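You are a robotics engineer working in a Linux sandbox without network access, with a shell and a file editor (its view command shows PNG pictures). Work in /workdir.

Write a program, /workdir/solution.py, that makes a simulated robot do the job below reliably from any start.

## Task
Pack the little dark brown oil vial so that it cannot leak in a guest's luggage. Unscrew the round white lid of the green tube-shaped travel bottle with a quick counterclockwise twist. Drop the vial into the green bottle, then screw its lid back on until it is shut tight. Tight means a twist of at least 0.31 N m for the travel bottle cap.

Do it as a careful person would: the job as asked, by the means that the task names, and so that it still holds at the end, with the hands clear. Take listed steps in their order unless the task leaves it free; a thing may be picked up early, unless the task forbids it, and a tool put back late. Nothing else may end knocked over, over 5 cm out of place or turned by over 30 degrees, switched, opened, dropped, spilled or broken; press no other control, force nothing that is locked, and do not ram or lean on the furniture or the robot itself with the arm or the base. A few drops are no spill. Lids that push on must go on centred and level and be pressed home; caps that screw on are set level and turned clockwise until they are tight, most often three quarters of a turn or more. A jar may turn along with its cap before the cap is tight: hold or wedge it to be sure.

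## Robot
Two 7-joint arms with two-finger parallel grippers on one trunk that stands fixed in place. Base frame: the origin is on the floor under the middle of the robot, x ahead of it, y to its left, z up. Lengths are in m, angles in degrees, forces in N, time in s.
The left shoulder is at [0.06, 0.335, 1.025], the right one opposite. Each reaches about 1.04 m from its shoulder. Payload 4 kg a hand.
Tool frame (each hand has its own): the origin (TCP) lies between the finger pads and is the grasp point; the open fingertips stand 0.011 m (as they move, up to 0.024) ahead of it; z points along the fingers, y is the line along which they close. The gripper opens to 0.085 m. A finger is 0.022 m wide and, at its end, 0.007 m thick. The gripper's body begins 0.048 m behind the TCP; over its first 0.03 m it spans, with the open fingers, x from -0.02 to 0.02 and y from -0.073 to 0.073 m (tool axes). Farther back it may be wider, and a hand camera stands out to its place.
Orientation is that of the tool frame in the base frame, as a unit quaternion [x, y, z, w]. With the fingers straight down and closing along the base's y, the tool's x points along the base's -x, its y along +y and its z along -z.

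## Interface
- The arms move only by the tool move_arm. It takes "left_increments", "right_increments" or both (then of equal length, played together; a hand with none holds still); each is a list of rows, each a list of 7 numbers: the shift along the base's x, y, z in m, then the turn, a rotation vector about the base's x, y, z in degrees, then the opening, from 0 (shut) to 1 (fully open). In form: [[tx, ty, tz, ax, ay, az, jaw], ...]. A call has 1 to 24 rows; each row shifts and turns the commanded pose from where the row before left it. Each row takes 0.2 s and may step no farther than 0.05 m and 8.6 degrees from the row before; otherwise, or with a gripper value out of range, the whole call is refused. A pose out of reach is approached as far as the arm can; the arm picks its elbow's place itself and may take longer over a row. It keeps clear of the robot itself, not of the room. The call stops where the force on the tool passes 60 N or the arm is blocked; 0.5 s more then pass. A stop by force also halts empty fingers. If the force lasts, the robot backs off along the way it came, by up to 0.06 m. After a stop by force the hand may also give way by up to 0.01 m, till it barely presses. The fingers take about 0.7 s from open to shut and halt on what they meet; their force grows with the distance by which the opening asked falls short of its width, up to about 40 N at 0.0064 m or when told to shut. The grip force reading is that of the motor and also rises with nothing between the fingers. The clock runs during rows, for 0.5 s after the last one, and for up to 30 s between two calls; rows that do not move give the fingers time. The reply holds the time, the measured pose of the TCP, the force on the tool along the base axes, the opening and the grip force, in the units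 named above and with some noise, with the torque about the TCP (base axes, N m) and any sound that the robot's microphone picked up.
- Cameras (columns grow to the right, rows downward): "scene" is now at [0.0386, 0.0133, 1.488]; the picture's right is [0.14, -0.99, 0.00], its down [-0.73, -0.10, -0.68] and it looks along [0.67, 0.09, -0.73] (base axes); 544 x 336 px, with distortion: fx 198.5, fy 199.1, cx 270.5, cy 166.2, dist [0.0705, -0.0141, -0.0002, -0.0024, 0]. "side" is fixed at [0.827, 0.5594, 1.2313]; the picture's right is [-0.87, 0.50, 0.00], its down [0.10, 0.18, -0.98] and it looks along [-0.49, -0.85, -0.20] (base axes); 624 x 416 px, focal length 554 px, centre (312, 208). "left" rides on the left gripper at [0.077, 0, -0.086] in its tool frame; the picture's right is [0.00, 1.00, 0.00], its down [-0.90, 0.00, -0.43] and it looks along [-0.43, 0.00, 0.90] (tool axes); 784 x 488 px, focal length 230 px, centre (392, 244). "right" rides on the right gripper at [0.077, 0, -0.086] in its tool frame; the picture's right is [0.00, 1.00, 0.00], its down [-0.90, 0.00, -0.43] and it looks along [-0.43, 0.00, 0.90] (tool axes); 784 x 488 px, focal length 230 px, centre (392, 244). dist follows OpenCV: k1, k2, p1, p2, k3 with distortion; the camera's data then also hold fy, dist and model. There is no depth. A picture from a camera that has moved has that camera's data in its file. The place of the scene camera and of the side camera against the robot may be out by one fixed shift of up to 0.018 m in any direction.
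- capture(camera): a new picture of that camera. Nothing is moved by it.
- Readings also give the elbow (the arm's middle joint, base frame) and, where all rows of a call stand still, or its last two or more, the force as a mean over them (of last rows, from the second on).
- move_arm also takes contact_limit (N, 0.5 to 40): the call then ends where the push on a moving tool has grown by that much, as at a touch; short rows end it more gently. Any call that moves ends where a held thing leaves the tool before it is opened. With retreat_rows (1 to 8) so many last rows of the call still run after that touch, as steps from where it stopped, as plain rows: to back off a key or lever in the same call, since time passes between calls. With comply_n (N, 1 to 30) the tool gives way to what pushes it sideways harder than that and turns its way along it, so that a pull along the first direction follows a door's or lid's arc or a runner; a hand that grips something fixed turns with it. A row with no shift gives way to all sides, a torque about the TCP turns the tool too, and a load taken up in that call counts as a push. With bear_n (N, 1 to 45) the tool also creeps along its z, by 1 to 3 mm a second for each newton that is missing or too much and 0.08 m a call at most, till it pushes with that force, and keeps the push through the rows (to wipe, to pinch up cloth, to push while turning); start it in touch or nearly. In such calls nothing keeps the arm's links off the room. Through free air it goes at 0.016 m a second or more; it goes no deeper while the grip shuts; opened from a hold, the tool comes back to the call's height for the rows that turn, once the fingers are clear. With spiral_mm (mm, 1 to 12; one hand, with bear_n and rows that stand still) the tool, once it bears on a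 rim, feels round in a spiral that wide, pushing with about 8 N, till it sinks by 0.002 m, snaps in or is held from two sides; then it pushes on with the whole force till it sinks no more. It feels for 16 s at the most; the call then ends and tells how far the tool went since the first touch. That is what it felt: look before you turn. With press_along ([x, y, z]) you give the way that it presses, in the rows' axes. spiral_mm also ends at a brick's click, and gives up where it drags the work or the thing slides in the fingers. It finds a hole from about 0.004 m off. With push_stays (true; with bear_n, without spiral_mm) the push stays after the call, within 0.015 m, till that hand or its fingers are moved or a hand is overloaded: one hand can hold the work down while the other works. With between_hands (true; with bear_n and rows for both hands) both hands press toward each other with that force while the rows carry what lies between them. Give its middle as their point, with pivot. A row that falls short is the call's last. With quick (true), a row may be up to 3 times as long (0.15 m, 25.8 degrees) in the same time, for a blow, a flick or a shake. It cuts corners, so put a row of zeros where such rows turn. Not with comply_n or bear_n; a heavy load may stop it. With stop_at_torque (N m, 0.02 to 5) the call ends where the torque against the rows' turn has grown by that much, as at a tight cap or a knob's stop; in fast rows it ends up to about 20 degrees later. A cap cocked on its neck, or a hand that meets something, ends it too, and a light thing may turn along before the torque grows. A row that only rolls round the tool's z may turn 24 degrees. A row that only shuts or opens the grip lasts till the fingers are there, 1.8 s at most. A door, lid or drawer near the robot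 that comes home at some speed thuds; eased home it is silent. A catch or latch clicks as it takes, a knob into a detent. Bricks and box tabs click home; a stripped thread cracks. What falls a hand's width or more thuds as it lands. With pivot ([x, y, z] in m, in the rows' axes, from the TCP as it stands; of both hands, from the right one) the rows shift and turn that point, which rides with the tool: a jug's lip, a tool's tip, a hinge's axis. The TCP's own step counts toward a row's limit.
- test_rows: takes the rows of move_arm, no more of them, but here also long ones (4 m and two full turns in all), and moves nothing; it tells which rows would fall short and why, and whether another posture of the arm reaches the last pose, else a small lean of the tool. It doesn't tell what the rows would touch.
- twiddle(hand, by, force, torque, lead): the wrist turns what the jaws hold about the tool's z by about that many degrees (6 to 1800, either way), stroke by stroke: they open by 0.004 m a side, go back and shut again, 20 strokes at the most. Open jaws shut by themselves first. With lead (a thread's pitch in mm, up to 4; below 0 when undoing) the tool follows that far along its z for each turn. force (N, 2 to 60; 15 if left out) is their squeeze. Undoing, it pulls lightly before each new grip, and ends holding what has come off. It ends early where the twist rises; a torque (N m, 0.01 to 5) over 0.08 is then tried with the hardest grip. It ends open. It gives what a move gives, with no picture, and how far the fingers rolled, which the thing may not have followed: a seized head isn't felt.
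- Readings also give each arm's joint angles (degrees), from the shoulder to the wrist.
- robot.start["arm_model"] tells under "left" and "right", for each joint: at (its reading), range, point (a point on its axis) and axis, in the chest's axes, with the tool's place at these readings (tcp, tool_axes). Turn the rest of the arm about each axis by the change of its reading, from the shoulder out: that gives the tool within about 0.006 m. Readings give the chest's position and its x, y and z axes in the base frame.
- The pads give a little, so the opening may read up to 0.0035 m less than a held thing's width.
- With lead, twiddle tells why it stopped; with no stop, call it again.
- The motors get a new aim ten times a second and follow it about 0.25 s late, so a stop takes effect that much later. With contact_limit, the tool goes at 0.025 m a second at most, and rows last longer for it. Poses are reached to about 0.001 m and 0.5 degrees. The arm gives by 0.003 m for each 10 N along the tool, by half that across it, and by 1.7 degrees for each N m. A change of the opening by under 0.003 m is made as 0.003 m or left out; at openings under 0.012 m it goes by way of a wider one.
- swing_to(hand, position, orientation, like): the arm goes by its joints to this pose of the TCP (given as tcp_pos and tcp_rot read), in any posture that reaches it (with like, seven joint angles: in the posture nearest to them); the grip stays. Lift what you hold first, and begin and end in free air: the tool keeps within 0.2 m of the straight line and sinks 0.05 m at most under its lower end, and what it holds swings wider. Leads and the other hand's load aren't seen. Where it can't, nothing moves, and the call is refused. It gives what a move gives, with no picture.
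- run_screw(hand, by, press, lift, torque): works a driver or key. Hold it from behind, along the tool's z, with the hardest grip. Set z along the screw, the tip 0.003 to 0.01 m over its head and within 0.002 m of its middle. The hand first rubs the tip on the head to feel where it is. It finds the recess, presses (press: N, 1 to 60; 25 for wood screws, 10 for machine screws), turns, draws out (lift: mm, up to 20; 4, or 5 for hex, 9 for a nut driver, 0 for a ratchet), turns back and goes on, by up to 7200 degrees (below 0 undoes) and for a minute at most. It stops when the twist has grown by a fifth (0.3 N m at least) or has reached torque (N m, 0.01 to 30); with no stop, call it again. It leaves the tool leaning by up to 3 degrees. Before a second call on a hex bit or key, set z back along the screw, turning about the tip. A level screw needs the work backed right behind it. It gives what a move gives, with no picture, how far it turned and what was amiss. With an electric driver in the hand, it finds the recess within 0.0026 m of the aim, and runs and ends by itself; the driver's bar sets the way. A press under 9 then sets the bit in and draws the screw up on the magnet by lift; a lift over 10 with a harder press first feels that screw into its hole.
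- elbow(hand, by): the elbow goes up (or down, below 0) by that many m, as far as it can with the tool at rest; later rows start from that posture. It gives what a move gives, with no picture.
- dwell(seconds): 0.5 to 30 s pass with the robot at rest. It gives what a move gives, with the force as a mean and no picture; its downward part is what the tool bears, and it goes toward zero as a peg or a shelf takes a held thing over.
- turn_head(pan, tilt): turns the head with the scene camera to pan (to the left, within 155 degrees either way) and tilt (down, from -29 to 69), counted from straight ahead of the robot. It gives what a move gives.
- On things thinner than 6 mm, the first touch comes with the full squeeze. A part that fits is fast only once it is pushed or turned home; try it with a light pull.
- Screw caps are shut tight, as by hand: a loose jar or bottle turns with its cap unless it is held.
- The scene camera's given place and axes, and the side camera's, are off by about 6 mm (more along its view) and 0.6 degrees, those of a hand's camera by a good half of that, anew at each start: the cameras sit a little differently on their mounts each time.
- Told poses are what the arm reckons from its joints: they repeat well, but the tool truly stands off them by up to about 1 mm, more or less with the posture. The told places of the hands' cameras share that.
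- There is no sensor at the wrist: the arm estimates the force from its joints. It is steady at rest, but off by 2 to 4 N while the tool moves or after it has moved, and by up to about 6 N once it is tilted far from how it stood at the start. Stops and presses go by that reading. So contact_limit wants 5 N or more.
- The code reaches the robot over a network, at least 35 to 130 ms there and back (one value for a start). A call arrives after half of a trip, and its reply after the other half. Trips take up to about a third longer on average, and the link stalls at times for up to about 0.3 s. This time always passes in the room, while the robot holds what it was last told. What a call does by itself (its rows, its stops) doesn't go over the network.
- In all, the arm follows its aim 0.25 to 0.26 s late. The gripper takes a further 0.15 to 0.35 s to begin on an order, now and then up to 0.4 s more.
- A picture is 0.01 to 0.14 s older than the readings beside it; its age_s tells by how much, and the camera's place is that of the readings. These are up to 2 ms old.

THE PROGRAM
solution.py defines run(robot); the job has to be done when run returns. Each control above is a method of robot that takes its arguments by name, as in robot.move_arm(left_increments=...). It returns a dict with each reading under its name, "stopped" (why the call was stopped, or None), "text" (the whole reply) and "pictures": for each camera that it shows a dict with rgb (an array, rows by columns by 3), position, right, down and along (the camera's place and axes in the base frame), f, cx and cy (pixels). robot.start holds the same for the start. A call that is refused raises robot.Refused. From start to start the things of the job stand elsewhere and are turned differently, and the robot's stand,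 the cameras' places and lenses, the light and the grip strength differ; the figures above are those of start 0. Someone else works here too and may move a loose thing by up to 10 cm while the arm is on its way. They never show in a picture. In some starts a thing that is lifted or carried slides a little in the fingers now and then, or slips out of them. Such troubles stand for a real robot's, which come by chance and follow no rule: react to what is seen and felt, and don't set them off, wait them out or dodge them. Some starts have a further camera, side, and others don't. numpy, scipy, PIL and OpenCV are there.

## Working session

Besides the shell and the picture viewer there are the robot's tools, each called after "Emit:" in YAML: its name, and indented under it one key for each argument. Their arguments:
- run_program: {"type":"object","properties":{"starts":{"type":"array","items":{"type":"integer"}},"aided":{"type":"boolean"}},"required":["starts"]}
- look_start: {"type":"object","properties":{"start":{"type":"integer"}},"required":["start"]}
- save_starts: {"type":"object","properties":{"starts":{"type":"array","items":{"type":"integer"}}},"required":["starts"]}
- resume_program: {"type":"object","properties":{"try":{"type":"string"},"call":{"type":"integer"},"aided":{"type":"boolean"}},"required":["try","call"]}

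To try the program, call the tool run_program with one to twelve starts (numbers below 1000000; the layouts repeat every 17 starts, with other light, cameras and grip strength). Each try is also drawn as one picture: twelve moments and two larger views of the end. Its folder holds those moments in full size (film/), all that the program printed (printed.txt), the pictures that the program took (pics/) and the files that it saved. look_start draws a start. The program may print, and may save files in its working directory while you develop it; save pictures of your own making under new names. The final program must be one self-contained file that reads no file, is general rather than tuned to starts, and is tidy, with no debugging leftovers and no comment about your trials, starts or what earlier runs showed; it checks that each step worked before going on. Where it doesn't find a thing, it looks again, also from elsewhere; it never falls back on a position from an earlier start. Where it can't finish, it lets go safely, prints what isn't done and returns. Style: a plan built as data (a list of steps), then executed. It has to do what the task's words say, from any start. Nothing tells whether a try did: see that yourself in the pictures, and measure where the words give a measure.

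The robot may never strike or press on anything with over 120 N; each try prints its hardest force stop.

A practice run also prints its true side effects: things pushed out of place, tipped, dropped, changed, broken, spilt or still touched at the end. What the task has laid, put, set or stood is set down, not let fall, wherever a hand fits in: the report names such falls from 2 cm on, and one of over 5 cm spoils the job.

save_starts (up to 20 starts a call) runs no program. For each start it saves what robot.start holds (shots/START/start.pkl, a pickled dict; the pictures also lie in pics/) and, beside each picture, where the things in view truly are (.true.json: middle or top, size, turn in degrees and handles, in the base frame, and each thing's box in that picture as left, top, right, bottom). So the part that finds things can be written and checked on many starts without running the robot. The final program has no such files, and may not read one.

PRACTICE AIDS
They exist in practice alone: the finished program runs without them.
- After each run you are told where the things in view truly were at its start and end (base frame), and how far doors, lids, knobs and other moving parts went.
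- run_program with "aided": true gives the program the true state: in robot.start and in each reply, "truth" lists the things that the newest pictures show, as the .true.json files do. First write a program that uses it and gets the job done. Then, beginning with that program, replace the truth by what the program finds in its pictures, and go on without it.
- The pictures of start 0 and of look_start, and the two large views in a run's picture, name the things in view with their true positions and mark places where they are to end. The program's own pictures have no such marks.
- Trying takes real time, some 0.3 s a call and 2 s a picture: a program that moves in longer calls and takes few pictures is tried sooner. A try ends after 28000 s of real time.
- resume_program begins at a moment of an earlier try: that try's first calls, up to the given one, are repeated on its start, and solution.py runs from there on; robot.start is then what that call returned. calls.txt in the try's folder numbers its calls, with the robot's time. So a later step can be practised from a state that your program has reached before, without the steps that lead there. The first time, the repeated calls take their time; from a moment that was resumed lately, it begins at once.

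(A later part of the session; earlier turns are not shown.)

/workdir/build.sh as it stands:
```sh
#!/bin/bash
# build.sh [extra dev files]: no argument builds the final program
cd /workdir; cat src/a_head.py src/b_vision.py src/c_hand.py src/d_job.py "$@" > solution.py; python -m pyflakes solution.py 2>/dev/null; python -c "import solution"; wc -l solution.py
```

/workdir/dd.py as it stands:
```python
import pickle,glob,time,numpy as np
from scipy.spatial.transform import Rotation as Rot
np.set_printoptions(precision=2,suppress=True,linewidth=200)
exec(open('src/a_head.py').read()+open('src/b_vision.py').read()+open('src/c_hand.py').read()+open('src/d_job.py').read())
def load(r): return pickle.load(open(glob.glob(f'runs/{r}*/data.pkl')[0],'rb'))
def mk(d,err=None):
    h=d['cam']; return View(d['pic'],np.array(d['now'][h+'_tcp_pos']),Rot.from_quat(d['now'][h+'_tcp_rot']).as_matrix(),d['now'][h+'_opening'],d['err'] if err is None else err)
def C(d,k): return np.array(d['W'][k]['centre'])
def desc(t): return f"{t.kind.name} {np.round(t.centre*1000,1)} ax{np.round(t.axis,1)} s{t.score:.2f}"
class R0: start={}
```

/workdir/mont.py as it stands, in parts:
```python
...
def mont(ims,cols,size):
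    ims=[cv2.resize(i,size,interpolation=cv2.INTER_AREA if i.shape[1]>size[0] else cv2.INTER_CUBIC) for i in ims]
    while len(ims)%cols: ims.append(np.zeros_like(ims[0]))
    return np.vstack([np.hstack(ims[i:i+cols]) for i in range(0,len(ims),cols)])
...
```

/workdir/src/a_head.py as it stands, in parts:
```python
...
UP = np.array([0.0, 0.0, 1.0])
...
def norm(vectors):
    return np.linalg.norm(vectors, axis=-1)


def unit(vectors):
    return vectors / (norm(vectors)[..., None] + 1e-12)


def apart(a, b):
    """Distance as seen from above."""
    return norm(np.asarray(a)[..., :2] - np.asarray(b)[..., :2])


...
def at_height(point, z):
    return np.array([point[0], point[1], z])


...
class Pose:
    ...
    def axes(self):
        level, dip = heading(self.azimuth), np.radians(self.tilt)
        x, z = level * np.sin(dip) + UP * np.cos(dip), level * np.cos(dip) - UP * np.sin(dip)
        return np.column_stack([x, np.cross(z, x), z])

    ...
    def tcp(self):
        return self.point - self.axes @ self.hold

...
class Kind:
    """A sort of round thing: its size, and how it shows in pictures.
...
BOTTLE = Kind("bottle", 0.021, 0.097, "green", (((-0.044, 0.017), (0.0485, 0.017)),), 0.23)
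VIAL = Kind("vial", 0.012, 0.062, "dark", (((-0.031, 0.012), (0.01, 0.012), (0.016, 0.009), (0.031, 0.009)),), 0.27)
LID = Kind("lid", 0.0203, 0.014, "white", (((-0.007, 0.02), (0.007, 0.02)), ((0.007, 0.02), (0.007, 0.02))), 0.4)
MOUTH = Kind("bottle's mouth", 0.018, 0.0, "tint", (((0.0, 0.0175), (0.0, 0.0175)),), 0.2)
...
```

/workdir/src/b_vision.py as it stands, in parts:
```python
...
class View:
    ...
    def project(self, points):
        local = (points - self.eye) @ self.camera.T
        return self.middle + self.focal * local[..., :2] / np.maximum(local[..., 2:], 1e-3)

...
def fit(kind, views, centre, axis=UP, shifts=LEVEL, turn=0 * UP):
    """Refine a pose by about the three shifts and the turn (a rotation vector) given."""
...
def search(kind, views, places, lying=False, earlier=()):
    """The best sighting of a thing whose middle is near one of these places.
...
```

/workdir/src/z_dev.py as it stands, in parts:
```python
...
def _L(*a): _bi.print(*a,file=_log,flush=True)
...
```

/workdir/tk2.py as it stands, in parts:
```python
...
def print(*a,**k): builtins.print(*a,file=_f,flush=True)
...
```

```bash
cd /workdir && cat > t14.py <<'E'
from dd import *
Vs=[];Ls=[]
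for f in sorted(glob.glob('runs/01[45]*/data.pkl')):
    D=pickle.load(open(f,'rb'))
    d=[d for d in D if d['tag'].startswith('drop') and d['cam']=='right']; Vs+=[(mk(x),C(x,'vial'),i) for i,x in enumerate(d[:2])]
    d=[d for d in D if d['tag'].startswith('set the') and d['cam']=='right']; Ls+=[(mk(x),C(x,'lid'),i) for i,x in enumerate(d[:2])]
def ev(kind,S,z):
    E=[]
    for v,c,i in S:
        t=fit(kind,[v],at_height(c,z)); e=(t.centre-c)*1000; x=unit(at_height(v.axes[:,0],0)); E.append((e@x,e@np.cross(UP,x),t.score,i,abs(v.axes[2,2])>0.98))
    E=np.array(E)
    return ' | '.join(f"i{i} vert{k}: {E[m,:3].mean(0)} sd{E[m,:2].std(0)}" for i in (0,1) for k in (1,0) for m in [(E[:,3]==i)&(E[:,4]==k)] if m.any())
print('lid',ev(LID,Ls,.867))
for sh in [((-0.031,0.012),(0.01,0.012),(0.016,0.009),(0.031,0.009)),((-0.031,0.0125),(0.008,0.0125),(0.016,0.009),(0.031,0.009)),((-0.032,0.012),(0.01,0.012),(0.016,0.009),(0.030,0.009)),((-0.031,0.012),(0.01,0.012),(0.016,0.008),(0.031,0.008))]:
    print(sh[0],sh[-1],ev(replace(VIAL,shapes=(sh,)),Vs,.891))
E
python t14.py
```

```text
lid i0 vert1: [0.4  0.37 0.75] sd[0.64 0.72] | i1 vert1: [0.33 0.28 0.71] sd[0.51 0.54]
(-0.031, 0.012) (0.031, 0.009) i0 vert1: [1.06 0.46 0.57] sd[0.9  0.75] | i0 vert0: [0.67 1.53 0.57] sd[0.7  0.36] | i1 vert1: [0.91 0.24 0.61] sd[0.75 0.54] | i1 vert0: [0.53 0.57 0.58] sd[0.65 0.29]
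(-0.031, 0.0125) (0.031, 0.009) i0 vert1: [0.83 0.43 0.56] sd[0.91 0.73] | i0 vert0: [0.67 1.53 0.56] sd[0.7  0.36] | i1 vert1: [0.96 0.17 0.6 ] sd[0.82 0.55] | i1 vert0: [0.67 0.83 0.55] sd[0.63 0.47]
(-0.032, 0.012) (0.03, 0.009) i0 vert1: [0.71 0.45 0.58] sd[0.93 0.71] | i0 vert0: [0.63 1.59 0.57] sd[0.69 0.39] | i1 vert1: [0.32 0.24 0.61] sd[0.73 0.54] | i1 vert0: [-0.04  0.64  0.59] sd[0.43 0.43]
(-0.031, 0.012) (0.031, 0.008) i0 vert1: [0.25 0.39 0.56] sd[0.96 0.74] | i0 vert0: [0.4  1.74 0.45] sd[0.71 0.46] | i1 vert1: [0.02 0.22 0.59] sd[0.7  0.53] | i1 vert0: [-0.37  0.54  0.56] sd[0.57 0.47]
```

```bash
cd /workdir && sed -i 's/(((-0.031, 0.012), (0.01, 0.012), (0.016, 0.009), (0.031, 0.009)),)/(((-0.032, 0.012), (0.01, 0.012), (0.016, 0.009), (0.03, 0.009)),)/' src/a_head.py && ./build.sh src/z_dev.py
```

```text
1192 solution.py
```

Emit:
run_program:
  starts: [25,31,33]
  aided: true

```text
start 25: the program ran to its end; ended at 177 s after 103 calls; force stops 0; side effects: none; picture: runs/016_start25/film.png
truly, at the start (base frame, m): travel bottle middle [0.677, -0.063, 0.908], turned -35.0 degrees; lavender oil vial middle [0.608, -0.249, 0.891], turned -23.0 degrees; travel bottle cap middle [0.677, -0.063, 0.953], turned -35.0 degrees; alarm test key middle [0.645, 0.336, 0.896], slid to -0.0 (shut 0.0, open 0.003)
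truly, at the end (base frame, m): travel bottle middle [0.678, -0.065, 0.908], turned -33.0 degrees; lavender oil vial middle [0.68, -0.068, 0.895], turned -18.0 degrees; travel bottle cap middle [0.678, -0.065, 0.953], turned 12.0 degrees; alarm test key middle [0.645, 0.336, 0.896], slid to -0.0 (shut 0.0, open 0.003); smoke alarm middle [0.66, 0.35, 0.877], turned -100.0 degrees; travel bottle cap middle [0.771, -0.09, 0.953], turned 90.0 degrees; travel bottle cap middle [0.771, -0.02, 0.953], turned 90.0 degrees; travel bottle middle [0.771, -0.09, 0.908], turned 90.0 degrees; travel bottle middle [0.771, -0.02, 0.908], turned 90.0 degrees; plain soap round middle [0.83, -0.2, 0.869], turned 90.0 degrees
truly, parts that move: alarm test key slides from 0 (shut) to 3 (open) mm: -0 at the start, -0 to -0 on the way, -0 at the end; spare cells drawer slides from 0 (shut) to 304 (open) mm: 0 at the start, 0 to 0 on the way, 0 at the end; shampoo refill pump slides from 0 (shut) to 16 (open) mm: -0 at the start, -0 to -0 on the way, -0 at the end; spare soaps drawer slides from 0 (shut) to 304 (open) mm: 0 at the start, 0 to 0 on the way, 0 at the end
Done: the vial is in the bottle and the lid is tight.

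start 31: the program ran to its end; ended at 197 s after 108 calls; force stops 0; side effects: none; picture: runs/016_start31/film.png
truly, at the start (base frame, m): travel bottle middle [0.704, 0.01, 0.908], turned -100.0 degrees; lavender oil vial middle [0.71, -0.245, 0.891], turned -77.0 degrees; travel bottle cap middle [0.704, 0.01, 0.953], turned -100.0 degrees
truly, at the end (base frame, m): travel bottle middle [0.703, 0.011, 0.908], turned -101.0 degrees; lavender oil vial middle [0.705, 0.009, 0.895], turned -112.0 degrees; alarm test key middle [0.645, 0.336, 0.896], slid to -0.0 (shut 0.0, open 0.003); travel bottle cap middle [0.703, 0.011, 0.953], turned -69.0 degrees; smoke alarm middle [0.66, 0.35, 0.877], turned -100.0 degrees; plain soap round middle [0.83, -0.2, 0.869], turned 90.0 degrees
truly, parts that move: alarm test key slides from 0 (shut) to 3 (open) mm: -0 at the start, -0 to -0 on the way, -0 at the end; spare cells drawer slides from 0 (shut) to 304 (open) mm: 0 at the start, 0 to 0 on the way, 0 at the end; spare soaps drawer slides from 0 (shut) to 304 (open) mm: 0 at the start, 0 to 0 on the way, 0 at the end
Done: the vial is in the bottle and the lid is tight.

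start 33: the program ran to its end; ended at 180 s after 104 calls; force stops 0; side effects: none; picture: runs/016_start33/film.png
truly, at the start (base frame, m): travel bottle middle [0.636, 0.01, 0.908], turned -34.0 degrees; lavender oil vial middle [0.534, -0.151, 0.891], turned 47.0 degrees; travel bottle cap middle [0.636, 0.01, 0.953], turned -34.0 degrees
truly, at the end (base frame, m): travel bottle middle [0.637, 0.01, 0.908], turned -33.0 degrees; lavender oil vial middle [0.637, 0.01, 0.895], turned 50.0 degrees; travel bottle cap middle [0.637, 0.01, 0.953], turned 1.0 degrees; alarm test key middle [0.645, 0.386, 0.896], slid to -0.0 (shut 0.0, open 0.003); smoke alarm middle [0.66, 0.4, 0.877], turned -100.0 degrees; travel bottle cap middle [0.77, -0.04, 0.953], turned 90.0 degrees; travel bottle cap middle [0.77, 0.03, 0.953], turned 90.0 degrees; travel bottle middle [0.77, -0.04, 0.908], turned 90.0 degrees; travel bottle middle [0.77, 0.03, 0.908], turned 90.0 degrees; plain soap round middle [0.83, -0.15, 0.869], turned 90.0 degrees
truly, parts that move: alarm test key slides from 0 (shut) to 3 (open) mm: -0 at the start, -0 to -0 on the way, -0 at the end; spare cells drawer slides from 0 (shut) to 304 (open) mm: 0 at the start, 0 to 0 on the way, 0 at the end; spare soaps drawer slides from 0 (shut) to 304 (open) mm: 0 at the start, 0 to 0 on the way, 0 at the end
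Done: the vial is in the bottle and the lid is tight.
```

```bash
cd /workdir; python sm.py 016; sed -n '/== screw/,/== put the b/p' runs/016_start25/log.txt | cut -c1-210; grep -h "lay the lid" -A7 runs/016_start25/log.txt | cut -c1-150
```

```text
start25 |calibr |find b b.48(-0.9,-1.1,0.5) v.58(4.0,-3.7,0.0) |hold t |unscre l.79(0.0,-0.6,1.5) A860.5 |lay th |drop t az158 t90 v.52(-0.6,-0.8,0.5) v.58(-0.7,-0.2,0.5) |set th az165 t90 l.76(-0.4,-0.1,0.5) l.72(-0.6,0.3,0.5) sp:it sank and be l.75(-0.9,0.2,2.1) L3.6 |screw l.76(-1.1,0.0,2.1) Tz0.66/0.15 |put th |check b.43(-0.9,-1.3,1.0)
start31 |calibr |find b b.49(-4.0,0.2,0.5) v.64(-1.1,1.6,0.0) |hold t |unscre l.78(-0.6,-0.9,1.7) A860.7 |lay th |drop t az68 t65 v.53(-0.1,0.5,0.7) v.57(-0.2,-0.0,0.7) |set th az168 t90 l.77(-0.1,-0.6,0.7) l.73(-0.7,0.0,0.7) sp:  69 t136 r n3 l.74(-1.4,0.2,2.2) L3.5 |screw l.74(-1.5,0.1,2.2) Tz0.52/0.71 |put th |check b.45(-3.7,1.0,1.2)
start33 |calibr |find b b.46(-2.4,-0.4,0.5) v.61(0.1,-0.5,0.0) |hold t |unscre l.77(0.2,-1.3,0.9) A859.9 |lay th |drop t az171 t90 v.61(0.0,-0.3,-0.1) v.64(-0.2,-0.2,-0.1) |set th az168 t90 l.78(0.9,-0.8,-0.1) l.75(0.5,-0.9,-0.1) sp:it sank and be l.75(-0.3,-0.0,1.3) L3.4 |screw l.76(-0.2,0.1,1.2) Tz0.63/0.05 |put th |check b.44(-2.5,-0.4,0.4)
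== screw the lid tight
  74 t125 r n1 j0.74  [621.1, -90.1, 1004.7] F [-0.5, -0.2, -0.6] Tz 0.02 w 62.8 j7 131.4 
 * sight_lid [pic 21] lid [619.9, -89.0, 958.1] ax s0.76 err[-1.1, 0.0, 2.1] tilt0
  77 t127 r n2 j0.62  [619.4, -89.5, 991.6] F [1.3, 0.6, 1.5] Tz 0.2 w 52.7 j7 130.5 
  78 t128 r n4 j0.62  [619.7, -89.0, 974.6] F [1.1, -0.6, 1.3] Tz 0.11 w 52.7 j7 129.6 
  79 t130 r n1 j0.00  [619.5, -88.6, 975.3] F [0.9, -0.4, 0.8] Tz 0.16 w 39.6 j7 129.7 
  80 t136 r n24 j0.00 {'bear_n': 6, 'stop_at_torque': 0.6} [621.5, -89.8, 973.2] F [3.6, 0.4, 5.2] Tz 0.0 w 39.6 j7 -54.1 
  81 t140 r n24 j0.00 {'bear_n': 6, 'stop_at_torque': 0.6} [620.6, -90.0, 972.5] F [2.2, 0.8, -0.5] Tz -0.13 w 39.6 j7 -112.0 stopped in row 18 (right hand): the torque grew by the amount asked; the commanded p
  82 t141 r n2 j0.00  [620.2, -90.1, 972.4] F [1.2, -0.8, -0.1] Tz 0.66 w 39.6 j7 -114.5 
  83 t142 r n3 j0.00  [620.2, -90.1, 972.4] F [0.9, -0.8, -0.1] Tz 0.66 w 39.6 j7 -114.5 
  84 t144 r n1 j0.62  [620.2, -90.1, 972.4] F [0.6, -0.4, -0.5] Tz 0.15 w 52.7 j7 -115.5 
  85 t145 r n3 j0.62  [620.3, -90.1, 972.5] F [0.6, -0.4, -0.5] Tz 0.15 w 52.7 j7 -115.4 
  86 t146 r n4 j0.62  [620.0, -89.9, 1002.4] F [1.5, 1.0, -1.0] Tz 0.05 w 52.7 j7 -115.6 
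== put the bottle back
== lay the lid aside
 * plan_place [pic 12] [660.0, -170.0, 867.5]
  38 t72 r n3 j0.00  [621.1, -89.8, 1025.3] F [1.6, 1.2, -0.3] Tz -0.01 w 40.9 j7 132.4 
  39 t74 r n6 j0.00  [660.2, -171.0, 1024.8] F [0.6, 0.7, 1.0] Tz 0.18 w 40.9 j7 134.9 
  40 t76 r n9 j0.00  [659.6, -170.1, 899.1] F [1.4, 0.5, 1.6] Tz 0.05 w 39.6 j7 127.1 
  41 t78 r n7 j0.00 {'contact_limit': 7} [660.4, -169.6, 882.8] F [0.7, -1.0, 6.4] Tz 0.13 w 39.6 j7 126.6 
  42 t79 r n1 j0.69  [660.3, -169.8, 880.2] F [1.0, 0.7, 1.4] Tz 0.03 w 58.9 j7 126.9 
  43 t81 r n5 j0.69  [661.7, -169.2, 922.9] F [0.3, -1.9, -0.5] Tz 0.2 w 58.9 j7 128.4 
```

```bash
cd /workdir && grep -h -i "leav\|left the\|slip" runs/01[012]*/log.txt runs/01[012]*/printed.txt 2>/dev/null | cut -c1-420 | head -5
cat > src/f_base.py <<'E'

_F={'done':0,'k':0}
def _drop(k,h,width,frm=0.3):
    rows=[list(r) for r in k[h+'_increments']]; i=int(len(rows)*frm)
    rows=(rows+[[0]*7]*6)[:max(len(rows),i+8)]
    for r in rows[i:i+4]: r[6]=(width+0.012)/0.085
    _L('   #### FAULT'); _F['done']+=1
    return {**k,h+'_increments':rows}
def _level(k,h):
    r=np.array(k[h+'_increments']); return norm(r[:,:2].sum(0))>0.03
E
cat > src/f1.py <<'E'
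def _hook(r,h,k):
    j=_S.get('job')
    if h=='right' and j.right.load and _level(k,h):
        if _S['step'].startswith('lay the') and not _F.get('a'): _F['a']=1; return _drop(k,h,j.right.width,0.15)
        if _S['step'].startswith('drop the') and not _F.get('b') and j.right.tcp[2]>1.0: _F['b']=1; return _drop(k,h,j.right.width,0.0)
    return k
E
./build.sh src/z_dev.py src/f_base.py src/f1.py
```

```text
[49]  t 114.4 stop stopped in row 14 (right hand): the held thing left the tool; the commanded pose is now the measured one []
   | ['stopped in row 14 (right hand): the held thing left the tool; the commanded pose is now the measured one'] []
[26]  t 63.4 stop stopped in row 8 (right hand): the held thing left the tool; the commanded pose is now the measured one []
   | ['stopped in row 8 (right hand): the held thing left the tool; the commanded pose is now the measured one'] []
1208 solution.py
```

Emit:
run_program:
  starts: [51,52,53,54]
  aided: true

```text
start 51: the program ran to its end; ended at 446 s after 123 calls; force stops 0; side effects: travel bottle/cap tipped; picture: runs/017_start51/film.png
truly, at the start (base frame, m): travel bottle middle [0.667, -0.002, 0.908], turned -36.0 degrees; lavender oil vial middle [0.522, -0.149, 0.891], turned -8.0 degrees; travel bottle cap middle [0.667, -0.002, 0.953], turned -36.0 degrees; travel bottle cap middle [0.734, -0.04, 0.953], turned 90.0 degrees
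truly, at the end (base frame, m): travel bottle middle [0.601, -0.05, 0.908], turned -36.0 degrees; lavender oil vial middle [0.522, -0.149, 0.891], turned -8.0 degrees; alarm test key middle [0.645, 0.386, 0.896], slid to -0.0 (shut 0.0, open 0.003); smoke alarm middle [0.66, 0.4, 0.877], turned -100.0 degrees; travel bottle cap middle [0.612, -0.092, 0.88], turned 134.0 degrees; travel bottle cap middle [0.734, -0.04, 0.953], turned 90.0 degrees; plain soap round middle [0.83, -0.27, 0.869], turned 90.0 degrees; travel bottle middle [0.734, -0.04, 0.908], turned 90.0 degrees
truly, parts that move: alarm test key slides from 0 (shut) to 3 (open) mm: -0 at the start, -0 to -0 on the way, -0 at the end; spare cells drawer slides from 0 (shut) to 304 (open) mm: 0 at the start, 0 to 0 on the way, 0 at the end; shampoo refill pump slides from 0 (shut) to 16 (open) mm: -0 at the start, -0 to -0 on the way, -0 at the end; spare soaps drawer slides from 0 (shut) to 304 (open) mm: 0 at the start, 0 to 0 on the way, 0 at the end; cell test key slides from 0 (shut) to 3 (open) mm: -0 at the start, -0 to -0 on the way, -0 at the end
Could not lay the lid aside: the lid slipped out of the right hand.
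Could not find bottle, lid and vial: the lid is nowhere to be seen.
Could not find bottle, lid and vial: the lid is nowhere to be seen.
Could not find bottle, lid and vial: the lid is nowhere to be seen.
Could not find bottle, lid and vial: the lid is nowhere to be seen.
Could not find bottle, lid and vial: the lid is nowhere to be seen.
Could not find bottle, lid and vial: the lid is nowhere to be seen.
Could not find bottle, lid and vial: the lid is nowhere to be seen.
Not done: vial in the bottle, lid screwed back tight, final check.

start 52: the program ran to its end; ended at 443 s after 127 calls; force stops 0; side effects: travel bottle/cap tipped; travel bottle/cap on the floor; picture: runs/017_start52/film.png
truly, at the start (base frame, m): travel bottle middle [0.626, -0.023, 0.908], turned -169.0 degrees; lavender oil vial middle [0.651, -0.076, 0.891], turned 175.0 degrees; travel bottle cap middle [0.626, -0.023, 0.953], turned -169.0 degrees; travel bottle cap middle [0.749, -0.04, 0.953], turned 90.0 degrees; travel bottle middle [0.749, -0.04, 0.908], turned 90.0 degrees; travel bottle cap middle [0.749, 0.03, 0.953], turned 90.0 degrees; alarm test key middle [0.595, 0.387, 0.896], slid to -0.0 (shut 0.0, open 0.003)
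truly, at the end (base frame, m): travel bottle middle [0.582, -0.012, 0.908], turned -170.0 degrees; lavender oil vial middle [0.651, -0.076, 0.891], turned 175.0 degrees; alarm test key middle [0.595, 0.387, 0.896], slid to -0.0 (shut 0.0, open 0.003); smoke alarm middle [0.61, 0.4, 0.877], turned -100.0 degrees; plain soap round middle [0.78, -0.27, 0.869], turned 90.0 degrees; plain soap round middle [0.795, -0.21, 0.869], turned 90.0 degrees; travel bottle cap middle [0.749, -0.04, 0.953], turned 90.0 degrees; card stand middle [0.819, -0.4, 0.871], turned 90.0 degrees; plain soap round middle [0.78, -0.15, 0.869], turned 90.0 degrees; light bulb middle [0.84, 0.33, 0.907], turned 90.0 degrees
truly, parts that move: alarm test key slides from 0 (shut) to 3 (open) mm: -0 at the start, -0 to -0 on the way, -0 at the end; spare cells drawer slides from 0 (shut) to 304 (open) mm: 0 at the start, 0 to 0 on the way, 0 at the end; spare soaps drawer slides from 0 (shut) to 304 (open) mm: 0 at the start, 0 to 0 on the way, 0 at the end; tap parts drawer slides from 0 (shut) to 304 (open) mm: 0 at the start, 0 to 0 on the way, 0 at the end; cell test key slides from 0 (shut) to 3 (open) mm: -0 at the start, -0 to -0 on the way, -0 at the end
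Could not lay the lid aside: the lid slipped out of the right hand.
Could not find bottle, lid and vial: the lid is nowhere to be seen.
Could not find bottle, lid and vial: the lid is nowhere to be seen.
Could not find bottle, lid and vial: the lid is nowhere to be seen.
Could not find bottle, lid and vial: the lid is nowhere to be seen.
Could not find bottle, lid and vial: the lid is nowhere to be seen.
Could not find bottle, lid and vial: the lid is nowhere to be seen.
Could not find bottle, lid and vial: the lid is nowhere to be seen.
Not done: vial in the bottle, lid screwed back tight, final check.

start 53: the program ran to its end; ended at 572 s after 284 calls; force stops 0; side effects: none; picture: runs/017_start53/film.png
truly, at the start (base frame, m): travel bottle middle [0.669, 0.055, 0.908], turned -155.0 degrees; lavender oil vial middle [0.57, -0.164, 0.891], turned 88.0 degrees; travel bottle cap middle [0.669, 0.055, 0.953], turned -155.0 degrees; alarm test key middle [0.645, 0.387, 0.896], slid to -0.0 (shut 0.0, open 0.003); smoke alarm middle [0.66, 0.4, 0.877], turned -100.0 degrees
truly, at the end (base frame, m): travel bottle middle [0.602, -0.051, 0.908], turned -157.0 degrees; lavender oil vial middle [0.649, -0.151, 0.891], turned -154.0 degrees; alarm test key middle [0.645, 0.387, 0.896], slid to -0.0 (shut 0.0, open 0.003); smoke alarm middle [0.66, 0.4, 0.877], turned -100.0 degrees; travel bottle cap middle [0.583, -0.208, 0.867], turned -150.0 degrees; plain soap round middle [0.83, -0.27, 0.869], turned 90.0 degrees
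truly, parts that move: alarm test key slides from 0 (shut) to 3 (open) mm: -0 at the start, -0 to -0 on the way, -0 at the end; spare cells drawer slides from 0 (shut) to 304 (open) mm: 0 at the start, 0 to 0 on the way, 0 at the end; tap parts drawer slides from 0 (shut) to 304 (open) mm: 0 at the start, 0 to 0 on the way, 0 at the end; spare soaps drawer slides from 0 (shut) to 304 (open) mm: 0 at the start, 0 to 0 on the way, 0 at the end; door keys drawer slides from 0 (shut) to 304 (open) mm: 0 at the start, 0 to 0 on the way, 0 at the end; cell test key slides from 0 (shut) to 3 (open) mm: -0 at the start, -0 to -0 on the way, -0 at the end
Could not lay the lid aside: the lid slipped out of the right hand.
Could not drop the vial in: the vial slipped out of the right hand.
Could not hold the bottle: the bottle is no longer where it was.
Could not drop the vial in: the vial does not go into the mouth.
Could not drop the vial in: the vial does not go into the mouth.
Could not hold the bottle: the bottle is no longer where it was.
Could not drop the vial in: the vial does not go into the mouth.
Could not hold the bottle: the bottle is no longer where it was.
Not done: vial in the bottle, lid screwed back tight, final check.

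start 54: the program ran to its end; ended at 441 s after 125 calls; force stops 0; side effects: travel bottle/cap tipped; picture: runs/017_start54/film.png
truly, at the start (base frame, m): travel bottle middle [0.56, -0.024, 0.908], turned 74.0 degrees; lavender oil vial middle [0.514, -0.182, 0.891], turned 9.0 degrees; travel bottle cap middle [0.56, -0.024, 0.953], turned 74.0 degrees; travel bottle cap middle [0.697, -0.02, 0.953], turned 90.0 degrees; travel bottle cap middle [0.697, -0.09, 0.953], turned 90.0 degrees; travel bottle middle [0.697, -0.02, 0.908], turned 90.0 degrees; alarm test key middle [0.645, 0.336, 0.896], slid to -0.0 (shut 0.0, open 0.003)
truly, at the end (base frame, m): travel bottle middle [0.601, -0.049, 0.908], turned 73.0 degrees; lavender oil vial middle [0.514, -0.182, 0.891], turned 9.0 degrees; alarm test key middle [0.645, 0.336, 0.896], slid to -0.0 (shut 0.0, open 0.003); smoke alarm middle [0.66, 0.35, 0.877], turned -100.0 degrees; travel bottle cap middle [0.697, -0.09, 0.953], turned 90.0 degrees; travel bottle cap middle [0.609, -0.092, 0.867], turned 16.0 degrees; travel bottle middle [0.697, -0.09, 0.908], turned 90.0 degrees; travel bottle cap middle [0.697, -0.02, 0.953], turned 90.0 degrees; plain soap round middle [0.83, -0.32, 0.869], turned 90.0 degrees; travel bottle middle [0.697, -0.02, 0.908], turned 90.0 degrees
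truly, parts that move: alarm test key slides from 0 (shut) to 3 (open) mm: -0 at the start, -0 to -0 on the way, -0 at the end; spare cells drawer slides from 0 (shut) to 304 (open) mm: 0 at the start, 0 to 0 on the way, 0 at the end; shampoo refill pump slides from 0 (shut) to 16 (open) mm: -0 at the start, -0 to -0 on the way, -0 at the end; conditioner refill pump slides from 0 (shut) to 16 (open) mm: -0 at the start, -0 to -0 on the way, -0 at the end; spare soaps drawer slides from 0 (shut) to 304 (open) mm: 0 at the start, 0 to 0 on the way, 0 at the end
Could not lay the lid aside: the lid slipped out of the right hand.
Could not find bottle, lid and vial: the lid is nowhere to be seen.
Could not find bottle, lid and vial: the lid is nowhere to be seen.
Could not find bottle, lid and vial: the lid is nowhere to be seen.
Could not find bottle, lid and vial: the lid is nowhere to be seen.
Could not find bottle, lid and vial: the lid is nowhere to be seen.
Could not find bottle, lid and vial: the lid is nowhere to be seen.
Could not find bottle, lid and vial: the lid is nowhere to be seen.
Not done: vial in the bottle, lid screwed back tight, final check.
```

```bash
cd /workdir && grep -h "locate" runs/017_start51/log.txt | sed -n 2,5p | cut -c1-120; python sm.py 017_start53; cat > dz.py <<'E'
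# dz.py cols thing half run:idx,.. : crops round the true place of a thing
import sys; from dd import *; from mont import mont
c,k,h=int(sys.argv[1]),sys.argv[2],int(sys.argv[3]); ims=[]
for a in sys.argv[4:]:
    r,ix=a.split(':'); D=load(r)
    for i in ix.split(','):
        d=D[int(i)]; v=mk(d); W=D[min(int(i)+2,len(D)-1)]['W'] if d['tag'].startswith('find') else d['W']; p=v.project(np.array(W[k]['centre'])); x,y=int(np.clip(p[0],0,783)),int(np.clip(p[1],0,487))
        im=cv2.resize(cv2.copyMakeBorder(d['pic']['rgb'][:,:,::-1].copy(),h,h,h,h,0)[y:y+2*h,x:x+2*h],(260,260),interpolation=cv2.INTER_CUBIC)
        cv2.putText(im,f"{r[9:]} {i} t{W[k]['tilt']}",(3,14),0,0.5,(255,0,0),1); ims.append(im)
cv2.imwrite('v/m.png',mont(ims,c,(260,260)))
E
python dz.py 6 lid 40 017_start51:13,14,15,16,17,18 017_start54:13,14,15,16,17,18
```

```text
 * locate [pic 15] missing=lid lid_on=False vial_in=False bottle [600.3, -51.4, 910.4] ax s0.43 err[-0.7, -1.4, 2.4] til
 * locate [pic 16] missing=lid lid_on=False vial_in=False bottle [600.3, -51.4, 910.4] ax s0.43 err[-0.7, -1.4, 2.4] til
 * locate [pic 17] missing=lid lid_on=False vial_in=False bottle [600.3, -51.4, 910.4] ax s0.43 err[-0.7, -1.4, 2.4] til
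 * locate [pic 18] missing=lid lid_on=False vial_in=False bottle [600.3, -51.4, 910.4] ax s0.43 err[-0.7, -1.4, 2.4] til
start53 |calibr |find b b.44(0.1,-2.3,0.5) v.61(-0.4,-1.0,0.0) |hold t |unscre l.78(-0.7,-0.4,0.9) A859.9 |lay th 
    !! TROUBLE the lid slipped out of the right hand
    |find b b.47(1.2,-0.3,0.4) l.62(0.5,-1.0,-0.1) v.59(-0.0,-0.8,-0.1) |hold t b.47(9.6,-7.1,-0.6) |drop t az168 t90 v.57(0.4,-0.4,-0.1) v.63(0.3,0.0,-0.1) 
    !! TROUBLE the vial slipped out of the right hand
    |find b b.46(0.7,-1.6,0.4) l.61(0.6,-1.3,-0.1) v.56(0.5,-1.9,-0.1) |stand az5 t90 v.63(0.9,0.8,-0.1) v.57(0.1,1.4,-0.1) v.61(-0.8,-0.1,-0.1) v.55(-1.1,0.1,-0.1) b.48(1.4,-0.9,0.4) l.60(0.6,-1.2,-0.1) v.59(-1.2,-1.7,-0.1) |hold t 
    !! TROUBLE the bottle is no longer where it was
    |find b b.48(0.3,-1.0,0.4) l.61(0.7,-1.4,-0.1) v.58(-1.1,-1.7,-0.1) |hold t b.48(13.0,-3.6,-0.6) |drop t az152 t90 v.60(-1.0,-0.6,-0.1) v.63(-0.5,-0.2,-0.1) sp:  156 t300 r n 
    !! TROUBLE the vial does not go into the mouth
    |find b b.46(0.9,-1.2,0.4) l.59(0.8,-1.4,-0.1) v.58(-0.7,-1.8,-0.1) |hold t b.46(1.7,4.5,0.4) b.46(-3.1,-0.4,0.4) b.46(5.2,-7.7,-0.6) |drop t az169 t90 v.59(-1.2,-0.8,-0.1) v.63(-0.0,-0.4,-0.1) sp:  197 t385 r n 
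    !! TROUBLE the vial does not go into the mouth
    |find b b.44(1.2,-0.5,0.4) l.59(0.6,-1.4,-0.1) v.59(-0.2,-2.0,-0.1) |hold t 
    !! TROUBLE the bottle is no longer where it was
    |find b b.45(1.0,-1.2,0.4) l.61(0.8,-0.9,-0.1) v.60(0.1,-1.7,-0.1) |hold t b.45(4.9,-6.7,-0.6) |drop t az167 t90 v.58(-0.6,-1.0,-0.1) v.63(0.1,-0.5,-0.1) sp:  255 t514 r n 
    !! TROUBLE the vial does not go into the mouth
    |find b b.45(1.0,-1.3,0.4) l.59(0.7,-1.3,-0.1) v.60(-0.4,-1.3,-0.1) |hold t 
    !! TROUBLE the bottle is no longer where it was
   
```

View /workdir/v/m.png

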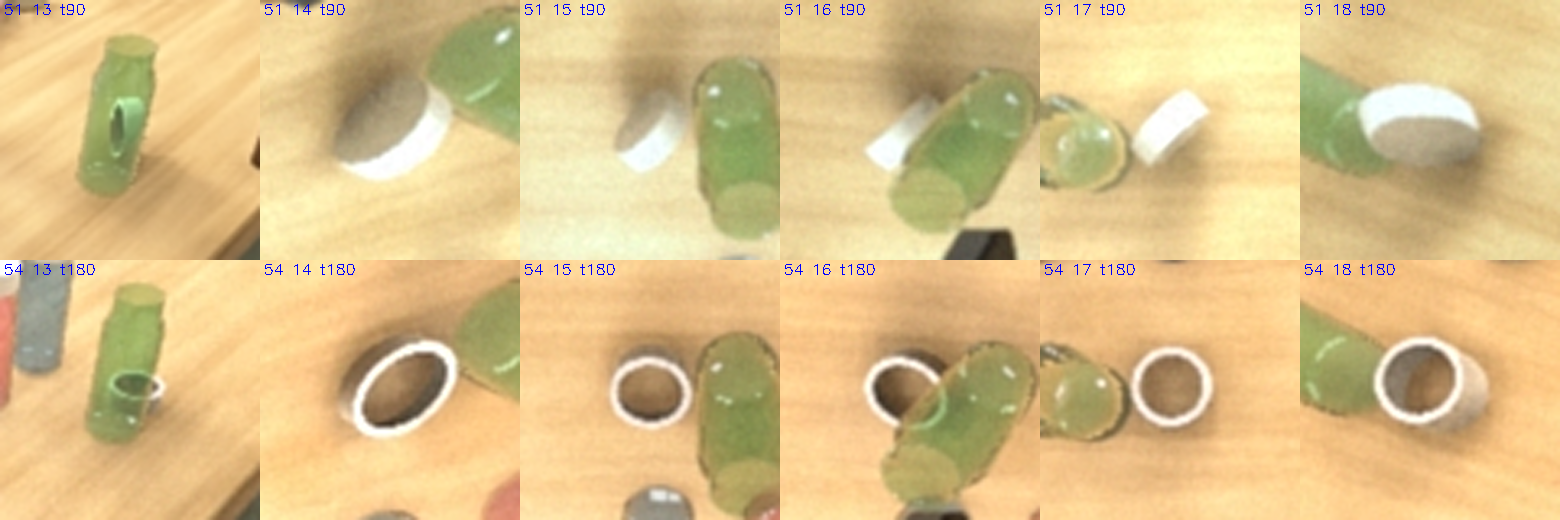

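```bash
cd /workdir && python - <<'E'
from dd import *
D=load('017_start53'); print([(i,d['cam'][0]) for i,d in enumerate(D) if d['tag'].startswith('hold')])
E
grep -n "sight_bottle" runs/017_start53/log.txt | sed -n 6,14p | cut -c1-130; python dz.py 5 bottle 120 017_start53:16,17,18,19,20,33,34,35,36,37
```

```text
[(6, 'l'), (7, 'l'), (8, 'l'), (9, 'l'), (10, 'l'), (16, 'l'), (17, 'l'), (18, 'l'), (19, 'l'), (20, 'r'), (33, 'l'), (34, 'l'), (35, 'l'), (39, 'l'), (40, 'l'), (41, 'l'), (42, 'l'), (43, 'r'), (49, 'l'), (50, 'l'), (51, 'l'), (52, 'l'), (53, 'r'), (59, 'l'), (60, 'l'), (61, 'l'), (65, 'l'), (66, 'l'), (67, 'l'), (68, 'l'), (69, 'r'), (75, 'l'), (76, 'l')]
58: * sight_bottle [pic 16] bottle [601.0, -49.3, 908.4] ax s0.47 err[-0.0, 1.7, 0.4] tilt0
60: * sight_bottle [pic 17] bottle [602.0, -50.7, 908.4] ax s0.47 err[1.0, 0.3, 0.4] tilt0
63: * sight_bottle [pic 18] bottle [612.6, -57.1, 908.4] ax s0.47 err[9.6, -7.1, -0.6] tilt0
129: * sight_bottle [pic 33] bottle [602.3, -49.1, 908.4] ax s0.48 err[0.3, 0.9, 0.4] tilt0
131: * sight_bottle [pic 34] bottle [603.0, -50.4, 908.4] ax s0.48 err[1.0, -0.4, 0.4] tilt0
134: ! sight_bottle: the bottle is no longer where it was
149: * sight_bottle [pic 39] bottle [602.8, -47.6, 908.4] ax s0.48 err[-0.2, 2.4, 0.4] tilt0
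151: * sight_bottle [pic 40] bottle [603.2, -49.9, 908.4] ax s0.48 err[0.2, 0.1, 0.4] tilt0
154: * sight_bottle [pic 41] bottle [616.0, -53.6, 908.4] ax s0.48 err[13.0, -3.6, -0.6] tilt0
```

View /workdir/v/m.png

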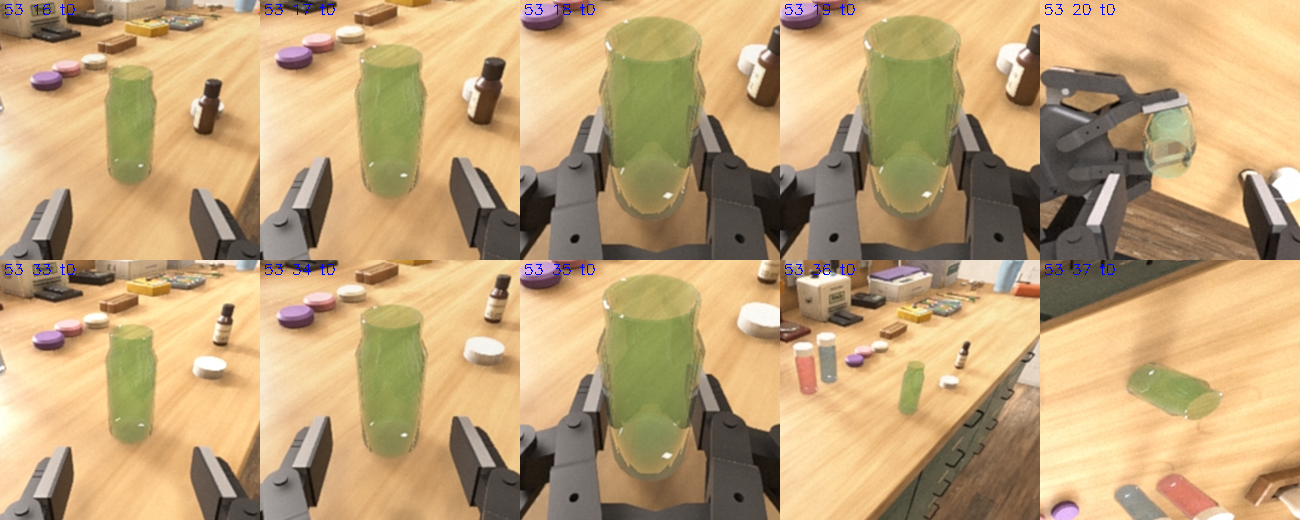

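```bash
cd /workdir && cat > t15.py <<'E'
from dd import *
S=[]
D=load('017_start53')
for d in D[16:]:
    if d['tag'].startswith('hold') and d['cam']=='left': S.append((mk(d),C(d,'bottle')))
for f in sorted(glob.glob('runs/01[456]*/data.pkl')):
    D=pickle.load(open(f,'rb')); S+=[(mk(d),C(d,'bottle')) for d in D if d['tag'].startswith('drop') and d['cam']=='left']
g=np.array([[x,y,0] for x in np.arange(-.03,.031,.005) for y in np.arange(-.03,.031,.005)])+[.002,.001,0]
K={'mouth':(MOUTH,.957),'neck':(Kind('',.018,0,'tint',(((-0.014,.0178),(0,.0178)),),0),.957),
'neck24':(Kind('',.018,0,'tint',(((-0.026,.0205),(-0.012,.0178),(0,.0178)),),0),.957),
'half':(Kind('',.018,0,'tint',(((-0.045,.0205),(-0.024,.0205),(-0.012,.0178),(0,.0178)),),0),.957),
'full':(Kind('',.018,0,'tint',(((-0.094,.0195),(-0.024,.0205),(-0.012,.0178),(0,.0178)),),0),.957),
'full17':(Kind('',.018,0,'tint',(((-0.092,.0175),(0,.0175)),),0),.957),
'neck17':(Kind('',.018,0,'tint',(((-0.03,.0172),(0,.0172)),),0),.957),
'body':(BOTTLE,.9085)}
for k,(kind,z) in K.items():
    E=[]
    for i,(v,c) in enumerate(S):
        t=search(kind,[v],at_height(c,z)+g); e=(t.centre-c)*1000; x=unit(at_height(v.axes[:,2],0)); dist=apart(v.tcp,c); E.append((e@x,e@np.cross(UP,x),t.score,0 if dist>.08 else 1 if dist>.03 else 2 if i<24 else 3))
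    E=np.array(E); print(f'{k:7}',' | '.join(f"{E[m,:2].mean(0)} mx{np.abs(E[m,:2]).max(0)} s{E[m,2].min():.2f}" for j in range(4) for m in [E[:,3]==j]))
E
sed -i 's/precision=2/precision=1/' dd.py; python t15.py
```

```text
mouth   [39.2 23.4] mx[40.5 29.5] s0.45 | [25.1 13. ] mx[48.7 20.6] s0.37 | [-21.5   4.6] mx[29.   7.5] s0.31 | [-17.2  -0.9] mx[28.1 44. ] s0.28
neck    [-18.6   2.7] mx[25.7 13.2] s0.35 | [-8.   0.8] mx[41.   7.5] s0.36 | [-4.5  2.7] mx[28.9  6.7] s0.34 | [1.4 0.2] mx[30.5  7.5] s0.34
neck24  [0.5 2.7] mx[19.4 15.1] s0.33 | [-2.5 -0.6] mx[28.1  2.4] s0.34 | [-1.7  2.3] mx[29.5  8.1] s0.31 | [ 2.5 -0.2] mx[25.7  6.6] s0.37
half    [-0.6  1.2] mx[24.1  4.7] s0.36 | [ 8.9 -0.1] mx[44.2  2.2] s0.40 | [1.3 0.8] mx[2.3 2.5] s0.38 | [5.4 0.5] mx[29.4  5.9] s0.32
full    [7.3 0.3] mx[28.9  1.3] s0.45 | [2.4 0.1] mx[3.  0.8] s0.49 | [ 1.1 -0.3] mx[8.6 1.7] s0.43 | [3.5 0.2] mx[14.7  3. ] s0.44
full17  [-0.1  0.5] mx[1.6 1.1] s0.50 | [0.6 0.1] mx[4.2 1.5] s0.52 | [2.  0.7] mx[6.5 2.3] s0.55 | [ 1.7 -0.1] mx[5.8 2.1] s0.44
neck17  [-24.6   0.7] mx[28.3  1.7] s0.36 | [-2.2  0.1] mx[29.3  0.8] s0.40 | [1.8 1.1] mx[3.1 1.9] s0.37 | [ 1.4 -0.2] mx[26.1  6.6] s0.41
body    [0.7 0.2] mx[1.3 0.5] s0.51 | [0.7 0.5] mx[0.9 0.9] s0.52 | [8.7 0.3] mx[9.2 0.7] s0.44 | [3.6 0.1] mx[8.  2.2] s0.35
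```

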